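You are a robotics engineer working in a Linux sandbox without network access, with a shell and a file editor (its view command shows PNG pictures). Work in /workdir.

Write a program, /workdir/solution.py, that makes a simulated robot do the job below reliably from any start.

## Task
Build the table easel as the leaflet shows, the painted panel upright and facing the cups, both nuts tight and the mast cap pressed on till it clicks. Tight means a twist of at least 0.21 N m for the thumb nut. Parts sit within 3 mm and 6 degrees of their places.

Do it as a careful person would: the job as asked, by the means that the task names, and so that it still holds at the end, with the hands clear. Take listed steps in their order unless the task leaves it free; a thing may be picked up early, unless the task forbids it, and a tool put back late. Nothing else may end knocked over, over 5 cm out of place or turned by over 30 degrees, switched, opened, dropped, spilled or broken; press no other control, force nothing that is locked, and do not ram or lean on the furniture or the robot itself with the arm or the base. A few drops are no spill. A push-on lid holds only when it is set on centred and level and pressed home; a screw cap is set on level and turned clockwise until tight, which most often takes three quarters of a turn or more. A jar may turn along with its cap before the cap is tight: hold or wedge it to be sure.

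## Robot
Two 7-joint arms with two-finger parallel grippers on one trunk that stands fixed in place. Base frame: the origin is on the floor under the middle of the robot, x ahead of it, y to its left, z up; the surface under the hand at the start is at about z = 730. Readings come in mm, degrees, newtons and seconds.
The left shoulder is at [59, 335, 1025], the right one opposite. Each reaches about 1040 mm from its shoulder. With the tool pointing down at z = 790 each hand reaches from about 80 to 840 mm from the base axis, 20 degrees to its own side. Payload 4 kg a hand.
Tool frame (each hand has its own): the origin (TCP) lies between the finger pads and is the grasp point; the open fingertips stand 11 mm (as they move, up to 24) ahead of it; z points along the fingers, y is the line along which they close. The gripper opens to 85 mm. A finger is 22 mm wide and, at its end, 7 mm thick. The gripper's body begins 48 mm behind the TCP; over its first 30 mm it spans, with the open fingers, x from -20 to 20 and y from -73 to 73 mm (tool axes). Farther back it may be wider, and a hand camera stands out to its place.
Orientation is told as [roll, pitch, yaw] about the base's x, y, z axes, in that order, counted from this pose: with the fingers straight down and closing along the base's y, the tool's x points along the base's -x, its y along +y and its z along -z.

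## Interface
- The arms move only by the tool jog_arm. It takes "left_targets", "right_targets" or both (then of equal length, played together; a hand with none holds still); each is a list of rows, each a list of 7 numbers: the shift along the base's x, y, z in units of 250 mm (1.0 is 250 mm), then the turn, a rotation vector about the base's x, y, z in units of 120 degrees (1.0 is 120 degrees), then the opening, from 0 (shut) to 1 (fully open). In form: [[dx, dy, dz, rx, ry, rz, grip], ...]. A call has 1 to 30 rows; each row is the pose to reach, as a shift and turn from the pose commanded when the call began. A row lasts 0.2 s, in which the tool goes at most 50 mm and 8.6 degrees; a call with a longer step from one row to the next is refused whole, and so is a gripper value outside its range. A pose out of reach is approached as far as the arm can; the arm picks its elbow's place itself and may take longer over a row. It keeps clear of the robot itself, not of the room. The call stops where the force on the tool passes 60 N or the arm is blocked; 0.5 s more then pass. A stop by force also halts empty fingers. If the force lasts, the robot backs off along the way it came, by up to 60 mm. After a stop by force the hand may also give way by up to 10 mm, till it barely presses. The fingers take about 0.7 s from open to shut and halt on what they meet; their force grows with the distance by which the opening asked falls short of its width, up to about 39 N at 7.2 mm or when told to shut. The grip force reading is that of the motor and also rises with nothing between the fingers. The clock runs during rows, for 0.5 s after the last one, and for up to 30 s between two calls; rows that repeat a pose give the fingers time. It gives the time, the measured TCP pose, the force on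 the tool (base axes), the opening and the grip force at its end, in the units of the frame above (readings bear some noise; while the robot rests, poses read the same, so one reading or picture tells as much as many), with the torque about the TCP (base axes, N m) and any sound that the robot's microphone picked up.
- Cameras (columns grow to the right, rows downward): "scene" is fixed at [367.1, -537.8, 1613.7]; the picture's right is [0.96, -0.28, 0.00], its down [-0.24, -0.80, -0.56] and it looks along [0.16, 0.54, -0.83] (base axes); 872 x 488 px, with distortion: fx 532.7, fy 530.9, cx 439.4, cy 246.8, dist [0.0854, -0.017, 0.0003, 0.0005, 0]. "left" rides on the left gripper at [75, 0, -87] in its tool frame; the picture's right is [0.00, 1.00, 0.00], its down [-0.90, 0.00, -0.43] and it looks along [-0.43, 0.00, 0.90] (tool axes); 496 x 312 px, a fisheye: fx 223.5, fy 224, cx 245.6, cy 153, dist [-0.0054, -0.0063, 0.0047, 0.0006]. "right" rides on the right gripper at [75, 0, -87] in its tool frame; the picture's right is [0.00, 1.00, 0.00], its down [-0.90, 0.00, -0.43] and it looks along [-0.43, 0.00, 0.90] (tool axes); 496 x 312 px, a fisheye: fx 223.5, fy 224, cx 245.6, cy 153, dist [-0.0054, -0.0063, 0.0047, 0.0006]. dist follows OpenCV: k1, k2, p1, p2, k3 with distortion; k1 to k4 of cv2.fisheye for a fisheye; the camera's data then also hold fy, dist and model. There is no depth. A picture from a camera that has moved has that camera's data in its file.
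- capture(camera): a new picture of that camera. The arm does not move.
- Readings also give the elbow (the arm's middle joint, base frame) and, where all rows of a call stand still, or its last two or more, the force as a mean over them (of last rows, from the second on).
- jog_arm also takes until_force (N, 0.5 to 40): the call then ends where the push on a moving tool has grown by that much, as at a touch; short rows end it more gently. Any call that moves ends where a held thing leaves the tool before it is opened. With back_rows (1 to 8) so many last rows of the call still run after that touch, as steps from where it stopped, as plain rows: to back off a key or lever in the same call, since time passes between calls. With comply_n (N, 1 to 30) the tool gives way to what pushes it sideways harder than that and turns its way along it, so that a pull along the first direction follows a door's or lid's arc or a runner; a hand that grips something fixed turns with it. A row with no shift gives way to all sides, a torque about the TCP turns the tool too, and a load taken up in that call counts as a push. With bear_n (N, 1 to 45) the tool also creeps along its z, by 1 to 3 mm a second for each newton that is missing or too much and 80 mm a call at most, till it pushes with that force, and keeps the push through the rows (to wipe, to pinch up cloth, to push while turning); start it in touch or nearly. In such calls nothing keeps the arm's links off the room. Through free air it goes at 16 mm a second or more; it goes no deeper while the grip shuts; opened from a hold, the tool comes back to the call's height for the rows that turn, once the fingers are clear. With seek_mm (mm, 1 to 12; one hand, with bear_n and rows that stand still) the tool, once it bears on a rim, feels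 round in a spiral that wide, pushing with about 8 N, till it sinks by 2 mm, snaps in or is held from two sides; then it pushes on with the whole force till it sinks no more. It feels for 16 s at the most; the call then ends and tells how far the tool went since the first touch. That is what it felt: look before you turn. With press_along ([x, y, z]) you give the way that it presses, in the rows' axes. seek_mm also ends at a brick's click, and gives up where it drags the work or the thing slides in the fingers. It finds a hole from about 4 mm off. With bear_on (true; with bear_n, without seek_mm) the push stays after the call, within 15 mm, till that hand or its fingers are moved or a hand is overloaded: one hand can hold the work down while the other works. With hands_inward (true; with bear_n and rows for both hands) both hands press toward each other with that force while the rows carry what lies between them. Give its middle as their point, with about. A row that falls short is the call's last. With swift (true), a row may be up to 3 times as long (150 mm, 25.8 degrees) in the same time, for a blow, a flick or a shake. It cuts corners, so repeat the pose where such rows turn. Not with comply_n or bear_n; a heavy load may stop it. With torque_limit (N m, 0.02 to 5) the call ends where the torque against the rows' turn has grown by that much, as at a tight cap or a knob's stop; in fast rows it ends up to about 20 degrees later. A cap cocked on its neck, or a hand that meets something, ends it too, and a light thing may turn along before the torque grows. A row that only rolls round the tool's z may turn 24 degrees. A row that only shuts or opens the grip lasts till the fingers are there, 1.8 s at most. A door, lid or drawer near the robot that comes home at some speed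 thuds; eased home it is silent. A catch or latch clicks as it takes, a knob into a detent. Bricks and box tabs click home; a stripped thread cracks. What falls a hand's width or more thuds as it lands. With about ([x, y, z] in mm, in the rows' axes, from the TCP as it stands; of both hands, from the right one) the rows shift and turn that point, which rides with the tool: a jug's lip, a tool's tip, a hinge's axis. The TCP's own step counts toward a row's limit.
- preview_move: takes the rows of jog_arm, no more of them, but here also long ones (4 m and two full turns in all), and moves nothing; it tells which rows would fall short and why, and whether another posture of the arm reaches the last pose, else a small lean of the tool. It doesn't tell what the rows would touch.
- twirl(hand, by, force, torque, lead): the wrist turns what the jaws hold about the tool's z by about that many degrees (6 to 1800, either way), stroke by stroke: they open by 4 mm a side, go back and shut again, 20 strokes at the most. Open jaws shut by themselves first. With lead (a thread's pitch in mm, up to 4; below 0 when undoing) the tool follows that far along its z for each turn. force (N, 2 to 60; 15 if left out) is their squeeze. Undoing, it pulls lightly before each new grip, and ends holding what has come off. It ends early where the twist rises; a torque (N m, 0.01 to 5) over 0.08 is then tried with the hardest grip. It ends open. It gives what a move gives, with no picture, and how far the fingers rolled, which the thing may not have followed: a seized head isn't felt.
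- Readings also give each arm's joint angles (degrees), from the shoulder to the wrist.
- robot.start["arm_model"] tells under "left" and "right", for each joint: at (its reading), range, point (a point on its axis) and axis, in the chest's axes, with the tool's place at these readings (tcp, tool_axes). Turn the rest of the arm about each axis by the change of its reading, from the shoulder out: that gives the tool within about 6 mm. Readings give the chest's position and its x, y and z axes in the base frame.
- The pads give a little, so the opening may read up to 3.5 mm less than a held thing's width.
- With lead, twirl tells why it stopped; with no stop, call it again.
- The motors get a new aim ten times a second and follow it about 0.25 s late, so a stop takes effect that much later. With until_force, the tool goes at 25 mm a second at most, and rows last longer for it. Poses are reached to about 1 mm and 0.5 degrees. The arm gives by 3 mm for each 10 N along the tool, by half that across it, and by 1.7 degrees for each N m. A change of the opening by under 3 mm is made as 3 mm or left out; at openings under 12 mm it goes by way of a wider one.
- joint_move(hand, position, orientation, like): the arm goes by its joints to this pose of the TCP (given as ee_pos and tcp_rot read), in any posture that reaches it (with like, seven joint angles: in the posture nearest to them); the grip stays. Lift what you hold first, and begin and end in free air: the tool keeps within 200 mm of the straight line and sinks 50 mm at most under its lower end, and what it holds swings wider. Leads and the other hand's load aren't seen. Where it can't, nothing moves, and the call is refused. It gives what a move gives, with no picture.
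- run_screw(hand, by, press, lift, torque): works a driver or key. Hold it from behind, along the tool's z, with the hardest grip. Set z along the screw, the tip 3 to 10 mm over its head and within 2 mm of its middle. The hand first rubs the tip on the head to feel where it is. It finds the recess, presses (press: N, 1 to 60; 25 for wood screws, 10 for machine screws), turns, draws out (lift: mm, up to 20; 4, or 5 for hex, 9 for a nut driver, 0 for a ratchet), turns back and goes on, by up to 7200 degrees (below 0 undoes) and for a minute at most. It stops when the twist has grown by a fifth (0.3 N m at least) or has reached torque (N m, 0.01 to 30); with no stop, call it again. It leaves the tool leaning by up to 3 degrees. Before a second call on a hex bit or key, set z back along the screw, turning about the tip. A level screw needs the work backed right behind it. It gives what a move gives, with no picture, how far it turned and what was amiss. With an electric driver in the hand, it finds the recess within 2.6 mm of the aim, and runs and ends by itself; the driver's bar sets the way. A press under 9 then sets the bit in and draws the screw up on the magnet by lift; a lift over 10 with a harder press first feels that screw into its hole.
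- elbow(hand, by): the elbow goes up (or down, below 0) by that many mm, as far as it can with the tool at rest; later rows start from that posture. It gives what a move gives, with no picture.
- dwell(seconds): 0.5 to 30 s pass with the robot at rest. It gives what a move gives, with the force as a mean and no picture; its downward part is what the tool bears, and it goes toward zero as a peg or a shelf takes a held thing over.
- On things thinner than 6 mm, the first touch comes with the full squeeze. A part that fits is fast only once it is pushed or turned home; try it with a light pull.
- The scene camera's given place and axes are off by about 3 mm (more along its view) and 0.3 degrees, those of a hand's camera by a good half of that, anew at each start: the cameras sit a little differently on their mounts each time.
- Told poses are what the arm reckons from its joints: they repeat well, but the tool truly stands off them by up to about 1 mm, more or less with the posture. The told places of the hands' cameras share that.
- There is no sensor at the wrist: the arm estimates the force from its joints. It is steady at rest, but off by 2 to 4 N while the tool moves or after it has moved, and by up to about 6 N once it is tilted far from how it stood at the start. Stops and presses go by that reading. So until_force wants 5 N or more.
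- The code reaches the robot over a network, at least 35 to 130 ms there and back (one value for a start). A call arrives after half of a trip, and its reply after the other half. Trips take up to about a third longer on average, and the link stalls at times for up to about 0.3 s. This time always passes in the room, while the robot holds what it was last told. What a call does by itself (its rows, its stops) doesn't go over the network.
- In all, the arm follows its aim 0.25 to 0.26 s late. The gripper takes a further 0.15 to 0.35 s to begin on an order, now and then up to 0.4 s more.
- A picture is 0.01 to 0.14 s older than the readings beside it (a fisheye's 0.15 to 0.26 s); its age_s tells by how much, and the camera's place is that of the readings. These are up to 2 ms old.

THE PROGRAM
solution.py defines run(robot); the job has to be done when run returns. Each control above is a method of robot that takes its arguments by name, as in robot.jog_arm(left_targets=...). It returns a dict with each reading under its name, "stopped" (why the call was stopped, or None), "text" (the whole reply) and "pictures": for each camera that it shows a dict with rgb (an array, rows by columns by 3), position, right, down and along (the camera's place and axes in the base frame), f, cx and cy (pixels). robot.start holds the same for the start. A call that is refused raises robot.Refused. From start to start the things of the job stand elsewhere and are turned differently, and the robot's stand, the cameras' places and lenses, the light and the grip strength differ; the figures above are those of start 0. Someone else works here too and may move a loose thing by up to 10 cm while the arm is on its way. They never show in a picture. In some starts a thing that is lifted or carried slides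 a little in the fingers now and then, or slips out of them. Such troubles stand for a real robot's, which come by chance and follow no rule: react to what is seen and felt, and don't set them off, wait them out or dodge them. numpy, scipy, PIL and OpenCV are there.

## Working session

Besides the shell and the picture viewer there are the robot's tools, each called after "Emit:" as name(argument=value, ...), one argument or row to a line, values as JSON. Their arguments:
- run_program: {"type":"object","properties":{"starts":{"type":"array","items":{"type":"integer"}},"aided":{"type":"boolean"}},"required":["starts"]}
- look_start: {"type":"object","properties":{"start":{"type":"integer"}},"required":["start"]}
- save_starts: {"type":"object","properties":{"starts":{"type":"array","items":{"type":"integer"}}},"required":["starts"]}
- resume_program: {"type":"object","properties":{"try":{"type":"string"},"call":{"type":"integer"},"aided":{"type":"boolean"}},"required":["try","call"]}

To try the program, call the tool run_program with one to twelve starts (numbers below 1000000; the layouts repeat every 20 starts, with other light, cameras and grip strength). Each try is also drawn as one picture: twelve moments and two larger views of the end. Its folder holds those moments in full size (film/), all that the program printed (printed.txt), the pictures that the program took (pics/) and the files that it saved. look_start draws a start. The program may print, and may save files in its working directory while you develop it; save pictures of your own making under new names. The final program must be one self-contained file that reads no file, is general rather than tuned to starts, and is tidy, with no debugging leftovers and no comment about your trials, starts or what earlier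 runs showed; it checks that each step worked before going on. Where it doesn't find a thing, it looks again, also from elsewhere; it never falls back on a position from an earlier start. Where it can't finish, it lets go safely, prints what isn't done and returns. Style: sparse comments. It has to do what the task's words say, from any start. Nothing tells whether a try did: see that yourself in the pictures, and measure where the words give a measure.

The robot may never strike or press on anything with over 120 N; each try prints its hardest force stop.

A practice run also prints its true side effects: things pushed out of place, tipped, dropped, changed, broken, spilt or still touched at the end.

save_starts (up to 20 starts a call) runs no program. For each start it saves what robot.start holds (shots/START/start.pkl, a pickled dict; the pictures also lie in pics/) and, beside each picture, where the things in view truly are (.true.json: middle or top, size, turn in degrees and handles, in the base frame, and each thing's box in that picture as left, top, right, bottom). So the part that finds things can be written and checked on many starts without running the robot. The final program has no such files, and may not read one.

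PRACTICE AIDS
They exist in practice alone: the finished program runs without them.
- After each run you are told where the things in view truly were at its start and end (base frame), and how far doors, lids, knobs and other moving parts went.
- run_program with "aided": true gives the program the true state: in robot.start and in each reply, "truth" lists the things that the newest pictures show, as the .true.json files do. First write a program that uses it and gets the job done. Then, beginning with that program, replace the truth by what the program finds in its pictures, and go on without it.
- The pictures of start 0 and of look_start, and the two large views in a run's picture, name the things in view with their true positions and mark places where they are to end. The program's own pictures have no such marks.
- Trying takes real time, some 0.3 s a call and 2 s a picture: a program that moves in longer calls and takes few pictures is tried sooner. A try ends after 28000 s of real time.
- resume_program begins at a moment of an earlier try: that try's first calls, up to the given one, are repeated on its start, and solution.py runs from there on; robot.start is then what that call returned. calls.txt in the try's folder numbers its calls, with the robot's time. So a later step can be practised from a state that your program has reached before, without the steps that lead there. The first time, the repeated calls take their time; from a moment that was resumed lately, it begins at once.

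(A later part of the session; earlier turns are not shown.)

```bash
cd /workdir && cat src/f_arm.py src/g_plan.py
```

```text
# ---------------------------------------------------------------- an arm's reach and bulk

WRIST, REACH, STANDOFF = 309.5, 732., 55.


def beads(start, end, radius):
    n = int(np.ceil(norm(np.subtract(end, start)) / radius)) + 1
    return np.column_stack([np.linspace(start, end, n), np.full(n, radius)])


def packed(x, y, z):
    """Rows of centre and radius: balls that fill a block, and points on its corners."""
    T, half, _ = box(x, y, z)
    r = half.min()
    centres = itertools.product(*[np.linspace(r - h, h - r, int(np.ceil((h - r) * 1.4 / r)) + 1) for h in half])
    corners = np.array(list(itertools.product(SIDES, repeat=3))) * half
    return np.vstack([[(*c, r) for c in centres], np.c_[corners, np.zeros(8)]]) + np.r_[T[:3, 3], 0]


@functools.lru_cache(None)
def hand_balls(width):
    """The gripper, its camera and the wrist as balls, each as large as it has to be kept clear."""
    w, t = width / 2, tip(width)
    pad = packed(10.5, (w, w + 7), (t - 37.5, t - .7))
    links = np.vstack([packed(7, (w + 6, w + 13), (t - 45, t - 7)), packed(14, (w + 5, w + 30), (t - 57, t - 42)),
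                       *[beads((x, w + 26, t - 48), (x, 62, -78), 8) for x in (-5, 5)],
                       *[beads((x, w + 7, t - 47), (x, 13, -80), 6) for x in (-13.5, 13.5)]]) + [0, 0, 0, .7]
    finger = np.vstack([pad, links])
    body = np.vstack([packed(20, 42, (-100, -50)), packed((-56, -28), 20, (-122, -84)), packed((66, 100), 16, (-118, -84)),
                      packed((38, 78), 48, (-176, -136)), beads((0, 0, -125), (0, 0, -290), 47), [(0, 0, -WRIST, 62)]])
    return np.vstack([finger, finger * [1, -1, 1, 1], body + [0, 0, 0, 3]])


def load_balls(thing, hold):
    points = np.vstack([spread(thing.shape.hull, 120), spread(thing.shape.faces[:, 0], 120)])
    return np.c_[place(hold, points), np.zeros(len(points))]


class Room:
    """What must not be touched."""

    def __init__(self, things, extra=()):
        self.groups = [t.shape.bulk.moved(t.T) for t in things] + list(extra)
        self.bounds = []
        for g in self.groups:
            size = np.einsum('mij,mj->mi', np.abs(g.T[:, :3, :3]), g.half)
            self.bounds.append([(g.T[:, :3, 3] - size).min(0), (g.T[:, :3, 3] + size).max(0)])
        self.bounds = np.reshape(self.bounds, (-1, 2, 3))

    def touches(self, points, radii):
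        low, high = points - radii[:, None], points + radii[:, None]
        if low[:, 2].min() < TABLE:
            return True
        for i in np.flatnonzero((self.bounds[:, 0] < high.max(0)).all(1) & (self.bounds[:, 1] > low.min(0)).all(1)):
            near = ((high > self.bounds[i, 0]) & (low < self.bounds[i, 1])).all(1)
            if near.any() and (self.groups[i].distance(points[near]) < radii[near, None]).any():
                return True
        return False

    def admits(self, balls, poses, margins=0.):
        poses, margins = np.array(poses), np.broadcast_to(margins, len(poses))
        for k in range(0, len(poses), 6):
            T = poses[k:k + 6]
            points = balls[:, :3] @ T[:, :3, :3].transpose(0, 2, 1) + T[:, None, :3, 3]
            if self.touches(points.reshape(-1, 3), (balls[:, 3] + margins[k:k + 6, None]).ravel()):
                return False
        return True


def backed(T, distance=STANDOFF):
    return shifted(T, -T[:3, 2] * distance)


def glide(A, B, spin=0):
    """Poses after A up to B. The tool swings the short way and rolls `spin` whole turns more than it has to."""
    lean = rotvec(swing(A[:3, 2], B[:3, 2]))
    x = B[:3, 0] @ rot(lean) @ A[:3, :3]
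    roll = np.degrees(np.arctan2(x[1], x[0])) + 360 * spin
    d = B[:3, 3] - A[:3, 3]
    n = int(max(1, np.ceil(norm(d) / 45), np.ceil(np.hypot(norm(lean), roll) / 8.2)))
    return [pose(A[:3, 3] + d * k, rot(lean * k) @ A[:3, :3] @ rot(Z * roll * k)) for k in np.arange(1, n + 1) / n]


class Arm:
    def __init__(self, start, name):
        self.name, self.side = name, 1 if name == 'left' else -1
        model, chest = start['arm_model'][name], pose(start['chest position'], np.transpose(start['chest axes']))
        self.zero, (self.low, self.high) = np.radians(model['at']), np.radians(np.transpose(model['range']))
        self.points, self.axes = place(chest, model['point']), unit(np.array(model['axis']) @ chest[:3, :3].T)
        u, _, vt = np.linalg.svd(np.transpose(model['tool_axes']))
        self.tool = chest @ pose(model['tcp'], u @ vt)
        self.shoulder = place(chest, [59, 335 * self.side, 0])
        self.mount, self.thing, self.hold = Mount(), None, None
        self.read(start)
        self.aim, self.grip = self.at, 85.
        self.rest = pose([460, 510 * self.side, 1100], rot(Z * 60 * self.side) @ DOWN)
        self.home = self.follow(np.radians([-35, 20, -30, 95, 10, 70, 120]), [self.rest] * 4)[-1]

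    def read(self, reply):
        def value(key):
            return np.array(reply[f'{self.name}_{key}'], float)
        self.at = pose(value('ee_pos'), Rotation.from_euler('xyz', value('tcp_rot'), degrees=True).as_matrix() @ DOWN)
        self.q, self.opening = np.radians(value('joint angles')), float(value('opening'))
        self.force, self.moment = value('ft_force'), value('moment')

    def forward(self, q):
        R, t, points, axes = np.eye(3), np.zeros(3), np.zeros((7, 3)), np.zeros((7, 3))
        for i, turn in enumerate(self.axes * (q - self.zero)[:, None]):
            points[i], axes[i] = R @ self.points[i] + t, R @ self.axes[i]
            R = R @ cv2.Rodrigues(turn)[0]
            t = points[i] - R @ self.points[i]
        return pose(t, R) @ self.tool, points, axes

    def follow(self, q, poses):
        """The postures in which the arm takes the poses, as far as it can."""
        postures = []
        T, points, axes = self.forward(q)
        for goal in poses:
            for _ in range(12):
                miss = np.r_[(goal[:3, 3] - T[:3, 3]) / 1000, cv2.Rodrigues(goal[:3, :3] @ T[:3, :3].T)[0].ravel()]
                if norm(miss[:3]) < .002 and norm(miss[3:]) < .006:
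                    break
                J = np.hstack([cross(axes, T[:3, 3] - points) / 1000, axes]).T
                step = J.T @ np.linalg.solve(J @ J.T + 1e-4 * np.eye(6), miss)
                q = q + step * min(1, .4 / np.abs(step).max())
                T, points, axes = self.forward(q)
            else:
                break
            if self.slack(q) < 1 or points[3, 1] * self.side < 0 or points[3, 0] < 0:
                break
            postures.append(q)
        return postures

    def slack(self, q):
        return np.degrees(np.minimum(q - self.low, self.high - q).min())

    def at_ease(self, q):
        """Whether a posture at the resting pose is near the usual one."""
        return q is not None and np.abs(q - self.home)[3:6].max() < .45 and abs(q[2] - self.home[2]) < .9

    def stretch(self, T):
        return norm(T[..., :3, 3] - WRIST * T[..., :3, 2] - self.shoulder)

    def within_reach(self, T, far=REACH - 15, near=280.):
        """The pose, shifted on the level till the wrist is neither too far from the shoulder nor too near."""
        out = T[:3, 3] - WRIST * T[:3, 2] - self.shoulder
        level = np.clip(norm(out[:2]), *np.sqrt(np.maximum(np.square([near, far]) - out[2] ** 2, 0)))
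        return shifted(T, unit(out * [1, 1, 0]) * (level - norm(out[:2])))

    def bulk(self):
        points = self.forward(self.q)[1]
        wrist = place(self.at, -Z * WRIST)
        links = [(self.shoulder, points[3], 80), (points[3], wrist, 80), (wrist, place(self.at, Z * 40), 125)]
        return Solids.of([rod(r, 0, norm(b - a), a, unit(b - a)) for a, b, r in links])

    def takes(self, q, poses, room):
        """The last posture, if the arm can follow the poses with its forearm clear."""
        postures = self.follow(q, poses)
        if len(postures) == len(poses) and self.slack(postures[-1]) > 4:
            balls = np.vstack([beads(self.forward(p)[1][3], place(T, -Z * WRIST), 60) for p, T in zip(postures[::-2], poses[::-2])])
            if not room.touches(balls[:, :3], balls[:, 3]):
                return postures[-1]

    def route(self, q, A, B, balls, room, then=()):
        """A clear way from A to B over whatever stands between, and the last posture once it has gone on through `then`."""
        onward = [T for pair in zip([B, *then], then) for T in between(*pair)]
        ends = self.stretch(A), self.stretch(B)
        for out, spin in itertools.product((0, 70), (0, min(SIDES, key=lambda s: len(glide(A, B, s))))):
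            blind, (C, D) = 0, (backed(T, out) for T in (A, B))
            for rise in (0, 40, 90, 150, 220, 290):
                c, d = (shifted(T, Z * max(0, min(C[2, 3], D[2, 3]) + rise - T[2, 3])) for T in (C, D))
                up, down = ([T for P, Q in zip(leg, leg[1:]) if gap(P, Q)[0] for T in between(P, Q, 45)] for leg in ((A, C, c), (d, D, B)))
                path = up + up[-1:] + glide(c, d, spin) + [d] * bool(down) + down
                path = [self.within_reach(T, max(REACH - 15, *ends), min(300, *ends)) for T in path]
                path = [T for pair in zip([A] + path, path) for T in between(*pair, 49.5, 8.5)]
                fine = np.array([T for pair in zip([A] + path, path) for T in between(*pair, 16, 4.2)])
                away = np.min([norm(fine[:, :3, 3] - T[:3, 3]) + 80 * norm(norm(fine[:, :3, :3] - T[:3, :3])) for T in (A, B)], 0)
                if room.admits(balls, fine, np.minimum(away / 4, 11)):
                    end = self.takes(q, path, room)
                    if end is not None and onward:
                        end = self.takes(end, onward, room)
                    if end is not None:
                        return path, end
                    blind += 1
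                    if blind > 1:
                        break
        return None, None


# ---------------------------------------------------------------- grips and plans

# For each kind: the closing axes with the widths across them, the spots to grip, and how far the tips go past a spot.
HOLDS = {
    'upright': ([(Y, 20), (X, 20)], [(0, 0, 80), (0, 0, 105), (0, 0, 128)], (0, 4, 8)),
    'mast': ([(Y, 22), (X, 14)], [(0, 0, 32), (0, 0, 42)], (-3, -1, 2, 5)),
    'peg': ([(X, 15.6)], [(0, 0, -9), (0, 0, -12)], (2.5, 4, 6)),
    'ledge': ([(X, 50)], [(-7, y, 10) for y in (0, -11, 11, -23, 23)], (-2, 1, 7)),
    'rail': ([(X, 26), (Z, 22)], [(0, y, 11) for y in (0, -25, 25, -45, 45)], (2, 8)),
    'washer': ([(X, 22)], [(0, 0, 2)], (1.5, 3.5, 5)),
    'nut': ([(X, 27.2)], [(0, 0, 8.5), (0, 0, 11)], (1, 3, 6)),
    'cap': ([(X, 21)], [(0, 0, 7), (0, 0, 10)], (1, 3, 5)),
    'cup': ([(X, 38)], [(0, 0, 18), (0, 0, 25)], (4, 8)),
    'panel': ([(X, 4)], [(0, y, z) for y in (-46, -36, 36, 46) for z in (138, 120)], (8,)),
    'clamp': ([(Y, 40), (X, 52)], [(-12, 0, 6), (-18, 0, 6)], (-1, 2, 5)),
}
PAD = grid((-9.5, 10), (-36, -1), 1.5, 0.).reshape(-1, 3)[:, [0, 2, 1]]


class Grip:
    def __init__(self, kind, axis, width, spot, depth, R):
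        shape = SHAPES[kind]
        self.width, self.spot = width, np.array(spot, float)
        self.T = pose(self.spot + R[:, 2] * (depth - tip(width)), R)
        pads = [place(self.T, PAD + Z * tip(width) + Y * s * (width / 2 - .15)) for s in SIDES]
        touch = shape.holds(pads[0]) & shape.holds(pads[1])
        self.cost = np.inf
        if touch.sum() >= 5:
            contact = pads[0][touch]
            firm = norm(contact - contact.mean(0)).mean()
            self.cost = 40 / firm + norm(cross(contact.mean(0) - shape.middle, axis)) / 8


@functools.lru_cache(None)
def grips(kind):
    axes, spots, depths = HOLDS[kind]
    found = []
    for (axis, width), spot, depth, flip in itertools.product(axes, spots, depths, SIDES[kind in ROUND:]):
        for a in np.arange(0, 360, {'rail': 15, 'clamp': 15, 'panel': 15, 'ledge': 3.75}.get(kind, 7.5)):
            grip = Grip(kind, axis, width, spot, depth, rot(axis * a) @ swing(Y, axis) @ rot(Z * (90 - 90 * flip)))
            balls = hand_balls(width + 3)
            if grip.cost < 40 and (SHAPES[kind].bulk.distance(place(grip.T, balls[:, :3])) > balls[:, 3:]).all():
                found.append(grip)
    return found


def twins(kind):
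    """The turns that leave a part as it was."""
    if kind in ROUND:
        turns = [rot(Z * a) for a in range(0, 360, 15)]
    else:
        turns = [rot(Z * a) for a in ((0, 180) if kind in ('upright', 'mast', 'rail') else (0,))]
    flips = [np.eye(4)] + [pose(Z * 22, rot(Y * 180))] * (kind == 'rail')
    return np.array([pose(R=R) @ flip for R in turns for flip in flips])


def strain(arm, tools):
    """How ill the tool poses suit the arm."""
    lean = np.degrees(np.arccos(np.clip(-tools[..., 2, 2], -1, 1)))
    stretch, outward = arm.stretch(tools), unit((tools[..., :3, 3] - arm.shoulder) * [1, 1, 0])
    cost = (lean / 22) ** 2 + 14 * ramp(stretch, 650, REACH) ** 3 + 1.5 * np.sum(tools[..., :3, 0] * outward, -1)
    cost += 8 * ramp(-np.sum(tools[..., :3, 2] * outward, -1), .4, .9) + 3 * ramp(-tools[..., 1, 3] * arm.side, -100, 250)
    return np.where((stretch < REACH) & (stretch > 270) & (lean < 100) & (tools[..., 1, 3] * arm.side > -260), cost, np.inf)


def gape(room, grip, tool):
    """An opening with which the empty hand can come to this pose or leave it, or None."""
    if room.admits(hand_balls(grip.width), [tool], .6):
        for extra in (14, 9):
            width = min(85, max(grip.width + extra, 12))
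            if room.admits(hand_balls(width), [backed(tool, d) for d in (0, 7, 15, 25, 40, STANDOFF)], [.6, 1, 1.5, 2, 3, 4]):
                return width


class Plan:
    """Which hand takes a thing how, and how it turns it on the way. Poses are the part's unless they are named tool."""

    def __init__(self, arm, grip, taken, given, gapes):
        self.arm, self.grip, self.taken, self.given, self.gapes = arm, grip, taken, given, gapes


def lifted(arm, thing, tool):
    return arm.within_reach(shifted(tool, Z * (45 if thing.kind == 'panel' else 30)), REACH)


def withdrawn(arm, tool):
    return arm.within_reach(backed(tool), REACH, 262)


def plan(arms, room, thing, track, tries=40):
    """A way to take a thing and to bring it along a track of poses, or None."""
    options, same = grips(thing.kind), twins(thing.kind)
    tools = same[None] @ np.array([g.T for g in options])[:, None]
    takes, gives, track = thing.T @ tools, track[-1] @ tools, np.array(track)
    start = track[0] @ tools
    ranked = []
    for n, arm in enumerate(arms):
        take = strain(arm, takes) + np.array([g.cost for g in options])[:, None]
        give = np.mean([strain(arm, T @ tools) for T in track], 0) + taste(thing.kind, gives, tools)
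        for k in np.flatnonzero(np.isfinite(take.min(1) + give.min(1))):
            cost = take[k][:, None] + give[k] - 1.2 * np.einsum('ia,ja->ij', takes[k, :, :3, 0], gives[k, :, :3, 0])
            i, j = np.nonzero(np.isfinite(cost))
            ranked.append(np.column_stack([cost[i, j], np.full((len(i), 2), (n, k)), i, j]))
    ranked = np.vstack([np.zeros((0, 5))] + ranked)
    whole = Room([thing], room.groups)
    own = Room([thing])

    @functools.lru_cache(None)
    def can_take(k, i):
        width = gape(room, options[k], takes[k, i])
        if width and own.admits(hand_balls(width), [backed(takes[k, i], d) for d in (10, 25, STANDOFF)]):
            if room.admits(hand_balls(options[k].width), [shifted(takes[k, i], Z * d) for d in (8, 18, 30)], 1):
                return width

    @functools.lru_cache(None)
    def can_give(k, j):
        width = gape(room, options[k], gives[k, j])
        way = [T for pair in zip(track, track[1:]) for T in between(*pair, 12)]
        if width and room.admits(hand_balls(options[k].width), np.array([track[0]] + way) @ tools[k, j], 1):
            return width

    @functools.lru_cache(None)
    def reached(n, k, i):
        arm, tool = arms[n], takes[k, i]
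        return arm.route(arm.q, arm.aim, backed(tool), hand_balls(can_take(k, i)), whole, [tool, lifted(arm, thing, tool)])[1]

    failures = {}
    for n, k, i, j in ranked[np.argsort(ranked[:, 0]), 1:].astype(int).tolist():
        if not (can_take(k, i) and can_give(k, j)):
            continue
        ends = [(n, end, *np.round(T[:3, [0, 2]] * 2).ravel()) for end, T in enumerate((takes[k, i], gives[k, j]))]
        if max(failures.get(end, 0) for end in ends) > 2:
            continue
        arm, grip, q = arms[n], options[k], reached(n, k, i)
        if q is not None:
            balls = np.vstack([hand_balls(grip.width), load_balls(thing, inv(tools[k, i]))])
            then = [*track[1:] @ tools[k, j], withdrawn(arm, gives[k, j])]
            if arm.route(q, lifted(arm, thing, takes[k, i]), start[k, j], balls, room, then)[0]:
                return Plan(arm, grip, tools[k, i], tools[k, j], (can_take(k, i), can_give(k, j)))
        end = ends[reached(n, k, i) is not None]
        failures[end] = failures.get(end, 0) + 1
        tries -= 1
        if not tries:
            break


def taste(kind, gives, tools):
    """What speaks against a way of holding a part while it goes in, apart from the arm's strain."""
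    cost = np.zeros(tools.shape[:2])
    if kind in ('upright', 'mast'):
        cost += 10 * ramp(tools[..., 2, 0], -.2, .2)
    if kind in ('nut', 'cap'):
        cost += 25 * (1 + tools[..., 2, 2])
    return cost
```

```bash
cd /workdir && cat src/h_rig.py
```

```text
# ---------------------------------------------------------------- moving and looking

class Astray(Exception):
    """A thing is not where it was believed to be."""


class Rig:
    """The robot and what it knows of the table."""

    def __init__(self, robot):
        self.robot = robot
        self.arms = [Arm(robot.start, name) for name in ('left', 'right')]
        self.things, self.fitted, self.views = [], {}, []
        self.mat = self.base = None
        self.heard = ''
        self.reply = robot.start  # dev

    def read(self, reply):
        for arm in self.arms:
            arm.read(reply)
            if arm.thing:
                arm.thing.T = arm.at @ arm.hold
        self.heard += str(reply.get('heard') or '')
        self.reply = reply  # dev
        if reply.get('heard'): log('   heard', reply['heard'])  # dev

    def jog(self, paths, touching=False, **options):
        """Plays each arm's poses. Returns why the robot stopped, if it did."""
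        count = max(map(len, paths.values())) + 1
        paths = {arm: list(path) + [path[-1]] * (count - len(path)) for arm, path in paths.items()}
        size = 20 if any(gap(arm.aim, T)[1] > 80 for arm, path in paths.items() for T in path) else 30
        for first in range(0, count, size):
            pieces = {arm: path[first:first + size] for arm, path in paths.items()}
            targets = {f'{arm.name}_targets': rows_for(arm, piece) for arm, piece in pieces.items()}
            reply = self.robot.jog_arm(**targets, **options)
            self.read(reply)
            stopped = reply['stopped'] or ('out of reach' if 'out of reach' in reply['text'] else '')
            if stopped and 'as was asked' not in stopped: log('   STOP', stopped[:150], [l for l in reply['text'].split('\n') if 'reach' in l])  # dev
            for arm, piece in pieces.items():
                if not stopped:
                    arm.aim = piece[-1]
                elif "row's line" in stopped:
                    line = [T for pair in zip([arm.aim] + piece, piece) for T in between(*pair, .2, 1.)]
                    arm.aim = min(line, key=lambda T: np.hypot(*gap(T, arm.at)))
                else:
                    arm.aim = arm.at
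                if 'left the tool' in stopped and arm.thing:
                    raise Astray
            if stopped:
                return stopped
        if not touching:
            for arm in paths:
                # The joints stick a little, so the commanded pose is learnt from many readings.
                miss = offset(arm.at, arm.aim, np.zeros(3))
                if norm(miss[:3]) > 1.2 or norm(miss[3:]) > .6: log('   miss', miss)  # dev
                arm.aim = nudged(arm.aim, miss * (.2 if norm(miss[:3]) < 1.5 and norm(miss[3:]) < .8 else 1), arm.aim[:3, 3])
        return ''

    def move(self, arm, *goals, touching=False):
        if self.jog({arm: [T for pair in zip([arm.aim, *goals], goals) for T in between(*pair)]}, touching):
            raise Failed(f'the {arm.name} arm was held up')

    def feel(self, arm, goal, force=7., step=4.):
        """A straight move that ends at a touch. Tells whether it met something."""
        return bool(self.jog({arm: between(arm.aim, goal, step)}, True, until_force=force))

    def jaws(self, arm, width):
        arm.grip = width
        self.jog({arm: [arm.aim]}, True)

    def room(self, arm, *without):
        """What an arm has to keep clear of. For no arm in particular, the other one does not count."""
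        things = [t for t in self.things if t not in without and not (arm and t is arm.thing)]
        return Room(things, [a.bulk() for a in self.arms if arm and a is not arm])

    def balls(self, arm):
        if arm.thing:
            return np.vstack([hand_balls(round(arm.opening)), load_balls(arm.thing, arm.hold)])
        return hand_balls(round(max(arm.opening, arm.grip)))

    def travel(self, arm, goal, then=()):
        """Takes the hand to a pose, around what is in the way, if it can go on from there. Tells whether it went."""
        room, balls = self.room(arm), self.balls(arm)
        path, q = arm.route(arm.q, arm.aim, goal, balls, room, then)
        for y, yaw in itertools.product((200, 420), (60, 200)):
            if path is None:
                middle = pose([460, y * arm.side, 1100], rot(Z * yaw * arm.side) @ DOWN)
                first, q = arm.route(arm.q, arm.aim, middle, balls, room)
                more, q = arm.route(q, middle, goal, balls, room, then) if first else (None, None)
                path = more and first + more
        if path is None:
            return False
        q = arm.follow(arm.q, path)[-1]  # dev
        said = self.robot.preview_move(**{f'{arm.name}_targets': rows_for(arm, spread(np.array(path), 30))})['text']  # dev
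        began = self.reply['t']  # dev
        stopped = self.jog({arm: path})
        if stopped or np.abs(q - arm.q).max() > .2 or 'row' in said or self.reply['t'] - began > .3 * len(path) + 2: log('   travel', arm.name, len(path), '%.1fs' % (self.reply['t'] - began), np.degrees(q).round(), np.degrees(arm.q).round(), said[:200])  # dev
        if stopped:
            raise Failed(f'the {arm.name} arm was held up')
        return True

    def park(self, arm, afresh=False):
        if gap(arm.aim, arm.rest)[0] > 20 and not self.travel(arm, arm.rest):
            high = np.r_[arm.aim[:2, 3], max(arm.aim[2, 3], arm.rest[2, 3])]
            if not any(self.travel(arm, arm.within_reach(pose(high, R @ arm.aim[:3, :3]))) for R in (swing(arm.aim[:3, 2], -Z), LEVEL)):
                self.jog({arm: between(arm.aim, arm.within_reach(pose(high, arm.aim[:3, :3])))})
        if afresh or gap(arm.aim, arm.rest)[0] > 20 or not arm.at_ease(arm.q):
            began, q = self.reply['t'], arm.q  # dev
            angles = Rotation.from_matrix(arm.rest[:3, :3] @ DOWN).as_euler('xyz', degrees=True)
            self.read(self.robot.joint_move(hand=arm.name, position=arm.rest[:3, 3].tolist(), orientation=angles.tolist(),
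                                            like=np.degrees(arm.home).tolist()))
            arm.aim = arm.rest
            log('   unwound', arm.name, np.degrees(q).round(), np.degrees(arm.q).round(), '%.1fs' % (self.reply['t'] - began), gap(arm.at, arm.aim))  # dev

    def reach(self, arm, goal, then=()):
        if not self.travel(arm, goal, then):
            self.park(arm, True)
            if not self.travel(arm, goal, then) and not self.travel(arm, goal):
                raise Failed(f'the {arm.name} arm found no way')

    def unwind(self):
        """Rests an arm whose elbow or wrist has drifted into an awkward posture."""
        for arm in self.arms:
            if not arm.at_ease(arm.route(arm.q, arm.aim, arm.rest, self.balls(arm), self.room(arm))[1]):
                self.park(arm)

    def use(self, arm):
        self.park(self.arms[arm is self.arms[0]])

    def look(self, arm):
        reply = self.robot.capture(camera=arm.name)
        self.read(reply)
        view = View(reply['pictures'][arm.name], arm.at, arm.opening, arm.mount)
        view.number = self.shots = getattr(self, 'shots', -1) + 1  # dev
        view.truth = reply.get('truth')  # dev
        self.views.append(view)
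        return view

    def vantage(self, target, distance, unlike=(), arms=None):
        """Takes a picture of a point from a clear spot, unlike the given views. None if there is no such spot."""
        leans = [np.zeros(3)] + [n * a for a in (20, 40, 55) for n in circle(10)]
        turns = [rot(lean) @ rot(Z * yaw) @ DOWN for lean in leans for yaw in range(0, 360, 30)]
        sight = rot(Y * -12) @ Z
        tools = np.array([pose(target - R @ (EYE + sight * distance), R) for R in turns])
        eyes = target - tools[:, :3, :3] @ sight * distance
        alike = sum(20 * ramp(unit(eyes - target) @ unit(v.T[:3, 3] - target), .75, .97) for v in unlike)
        others = [t for t in self.things if not t.shape.solids.distance(place(inv(t.T), [target])).min() < 8]
        spots = []
        for arm in arms or self.arms:
            away = np.array([np.dot(gap(arm.aim, T), (.01, .04)) for T in tools])
            spots += [(cost, arm, T, eye) for cost, T, eye in zip(strain(arm, tools) + away + alike, tools, eyes) if cost < np.inf]
        tries = 12
        for _, arm, tool, eye in sorted(spots, key=lambda s: s[0]):
            points = target + np.vstack([circle(6) * 15, Z * 5])
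            if not any(t.shape.hides(place(inv(t.T), eye), place(inv(t.T), points)).sum() > 1 for t in others if t.kind != 'mat'):
                if Room([t for t in self.things if t is not arm.thing]).admits(self.balls(arm), [tool], 25):
                    self.use(arm)
                    if self.travel(arm, tool):
                        return self.look(arm)
                    tries -= 1
                    if not tries:
                        break

    # ------------------------------------------------------------ taking stock

    def find_mat(self):
        self.views = [View(self.robot.start['pictures'][a.name], a.at, a.opening, a.mount) for a in self.arms]
        for x in (400, 500, None):
            self.mat = landmark(Chart(self.views, (150, 950), (-650, 750), [], 5.), 'mat', [], np.arange(-8, 9, 2.))
            if self.mat:
                self.things.append(self.mat)
                return
            if x:
                self.jog({a: between(a.aim, pose([x, 230 * a.side, 1120], DOWN)) for a in self.arms})
                for arm in self.arms:
                    self.look(arm)
        raise Failed('the mat was not found')

    def chart(self, views, cell=3., back=330):
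        x, y = self.mat.middle[:2]
        return Chart(views, (x - 270, x + back), (y - 550, y + 570), self.things, cell)

    def tune(self):
        calibrate(self.things, self.views, [FLAT if t.kind in LANDMARKS else doubt(3., .5) for t in self.things], (5, 3, 2, 1.5))

    def survey(self):
        self.find_mat()
        for arm in self.arms:
            arm.mount.patch = place(self.mat.T, grid((-160, 160), (-425, 425), 14, 0.).reshape(-1, 3))
        for x, height, pitch, y in [(-100, 255, 15, y) for y in (0, 160, 320)] + [(0, 270, -5, y) for y in (320, 160, 0)]:
            R = rot(Y * pitch) @ DOWN
            tools = [pose(place(self.mat.T, [x, y + first, height]) - R @ EYE, R) for first in (75, -405)]
            self.jog({arm: between(arm.aim, arm.within_reach(T)) for arm, T in zip(self.arms, tools)})
            for arm in self.arms:
                self.look(arm)
        self.tune()
        self.base = landmark(self.chart(self.views, 5.), 'base', self.things, np.arange(-45, 46, 3.))
        if not self.base:
            raise Failed('the base was not found')
        self.things.append(self.base)
        chart = self.chart(self.views, 4., 450)
        self.things += filter(None, [landmark(chart, 'leaflet', self.things, np.arange(-40, 41, 2.))])
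        self.things += search(chart, 'panel', 1, self.things)
        self.tune()
        self.take_stock(self.views)
        self.things += search(self.chart(self.views), 'block', 1, self.things)
        self.tune()
        for fallen in (False, True):
            for spots in ([(200, -300), (200, 0), (200, 300)], [(-80, -460), (-200, 0), (-80, 480)]):
                if self.missing():
                    for x, y in spots:
                        self.vantage(place(self.mat.T, [x, y, 0]), 250, self.views[-6:] if fallen else ())
                    self.take_stock(self.views, fallen)
        for thing in list(self.things):
            self.things += fixtures(thing, self.mat)

    def missing(self):
        counts = {kind: n - sum(t.kind == kind for t in self.things) for kind, n in KIT.items()}
        return {kind: n for kind, n in counts.items() if n > 0}

    def take_stock(self, views, fallen=False):
        chart = self.chart(views)
        for kind, count in self.missing().items():
            self.things += search(chart, kind, count, self.things, fallen)

    def inspect(self, thing, count):
        """Fits a thing's pose to new close pictures from several sides."""
        views = []
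        for _ in range(count):
            views += filter(None, [self.vantage(thing.middle, 130 + thing.shape.radius, views)])
            if views and merit(thing, views[-1:], self.things) < .2:
                raise Astray
        thing.views = views + best_views(thing, thing.views, self.things, 2)
        polish(thing, thing.views, self.things, thing.fallen)
        self.note('inspect', views, [thing])  # dev

    def recover(self, thing):
        """Finds a thing again that has been moved or has fallen."""
        self.things.remove(thing)
        last = thing.middle * [1, 1, 0] + Z * MAT
        everywhere = [place(self.mat.T, [x, y, 0]) for x, y in ((-120, 300), (150, 350), (150, 0), (150, -350), (-120, -300), (-150, 0))]
        views = []
        for spots in ([last, last], [last], sorted(everywhere, key=lambda p: norm(p - last))[:3], everywhere):
            for spot in spots:
                views += filter(None, [self.vantage(spot, 260, views[-2:])])
            near = Chart(views, last[0] + np.array([-220, 220]), last[1] + np.array([-220, 220]), self.things)
            for found in search(near if len(spots) < 3 else self.chart(views), thing.kind, 1, self.things, thing.fallen):
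                thing.T, thing.views = found.T, views
                self.things.append(thing)
                self.note('recover', views, [thing])  # dev
                return
        raise Failed(f'the {thing.kind} was lost')

    def note(self, tag, views, things, *more):  # dev
        import pickle  # dev
        said = []  # dev
        for t in things:  # dev
            truth = [q for v in views for q in (getattr(v, 'truth', None) or []) if t.kind in q['name'] and not (t.kind in ('mast', 'panel') and q['name'].endswith(('cap', 'clamp')))]  # dev
            near = min(truth, key=lambda q: norm(t.middle - q['centre'])) if truth else None  # dev
            said.append('%s m%.2f' % (t.kind, merit(t, views[-1:], self.things)) + (' e%s t%d/%d' % ((t.middle - near['centre']).round(1), round(angle(t.T[:3, 2], Z)), near['tilt']) if near else ''))  # dev
        log('%.0f' % self.reply['t'], tag, '#%s' % [getattr(v, 'number', -1) for v in views], *said, *more)  # dev
        with open('notes.pkl', 'ab') as f:  # dev
            for v in views: pickle.dump(dict(tag=tag, n=getattr(v, 'number', -1), png=cv2.imencode('.png', v.rgb)[1], cam=(v.focal, v.centre, v.bend, v.told, v.mount.error, v.grey), tool=v.tool, width=v.width, truth=getattr(v, 'truth', None), things=[(t.kind, t.T, t in things) for t in self.things]), f)  # dev


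def rows_for(arm, poses):
    rows, last = [], np.zeros(3)
    for T in poses:
        turn = rotvec(T[:3, :3] @ arm.aim[:3, :3].T)
        last = min(turn, turn - 360 * unit(turn), key=lambda r: norm(r - last))
        rows.append(np.r_[(T[:3, 3] - arm.aim[:3, 3]) / 250, last / 120, arm.grip / 85].tolist())
    return rows


def fixtures(thing, mat):
    """The holders in which the kit's small parts and the panel come."""
    floor = thing.T[:3, 3] * [1, 1, 0] + Z * MAT
    if thing.kind == 'washer' and thing.T[2, 3] > MAT + 4:
        return [Thing('bar', pose(floor, mat.T[:3, :3]))]
    if thing.kind == 'peg':
        along = unit(thing.T[:3, 2] * [1, 1, 0])
        return [Thing('cradle', pose(floor + along * 18, swing(X, along)))]
    if thing.kind == 'panel':
        return [Thing('feet', pose(floor, swing(Y, thing.T[:3, 1] * [1, 1, 0])))]
    return []
```

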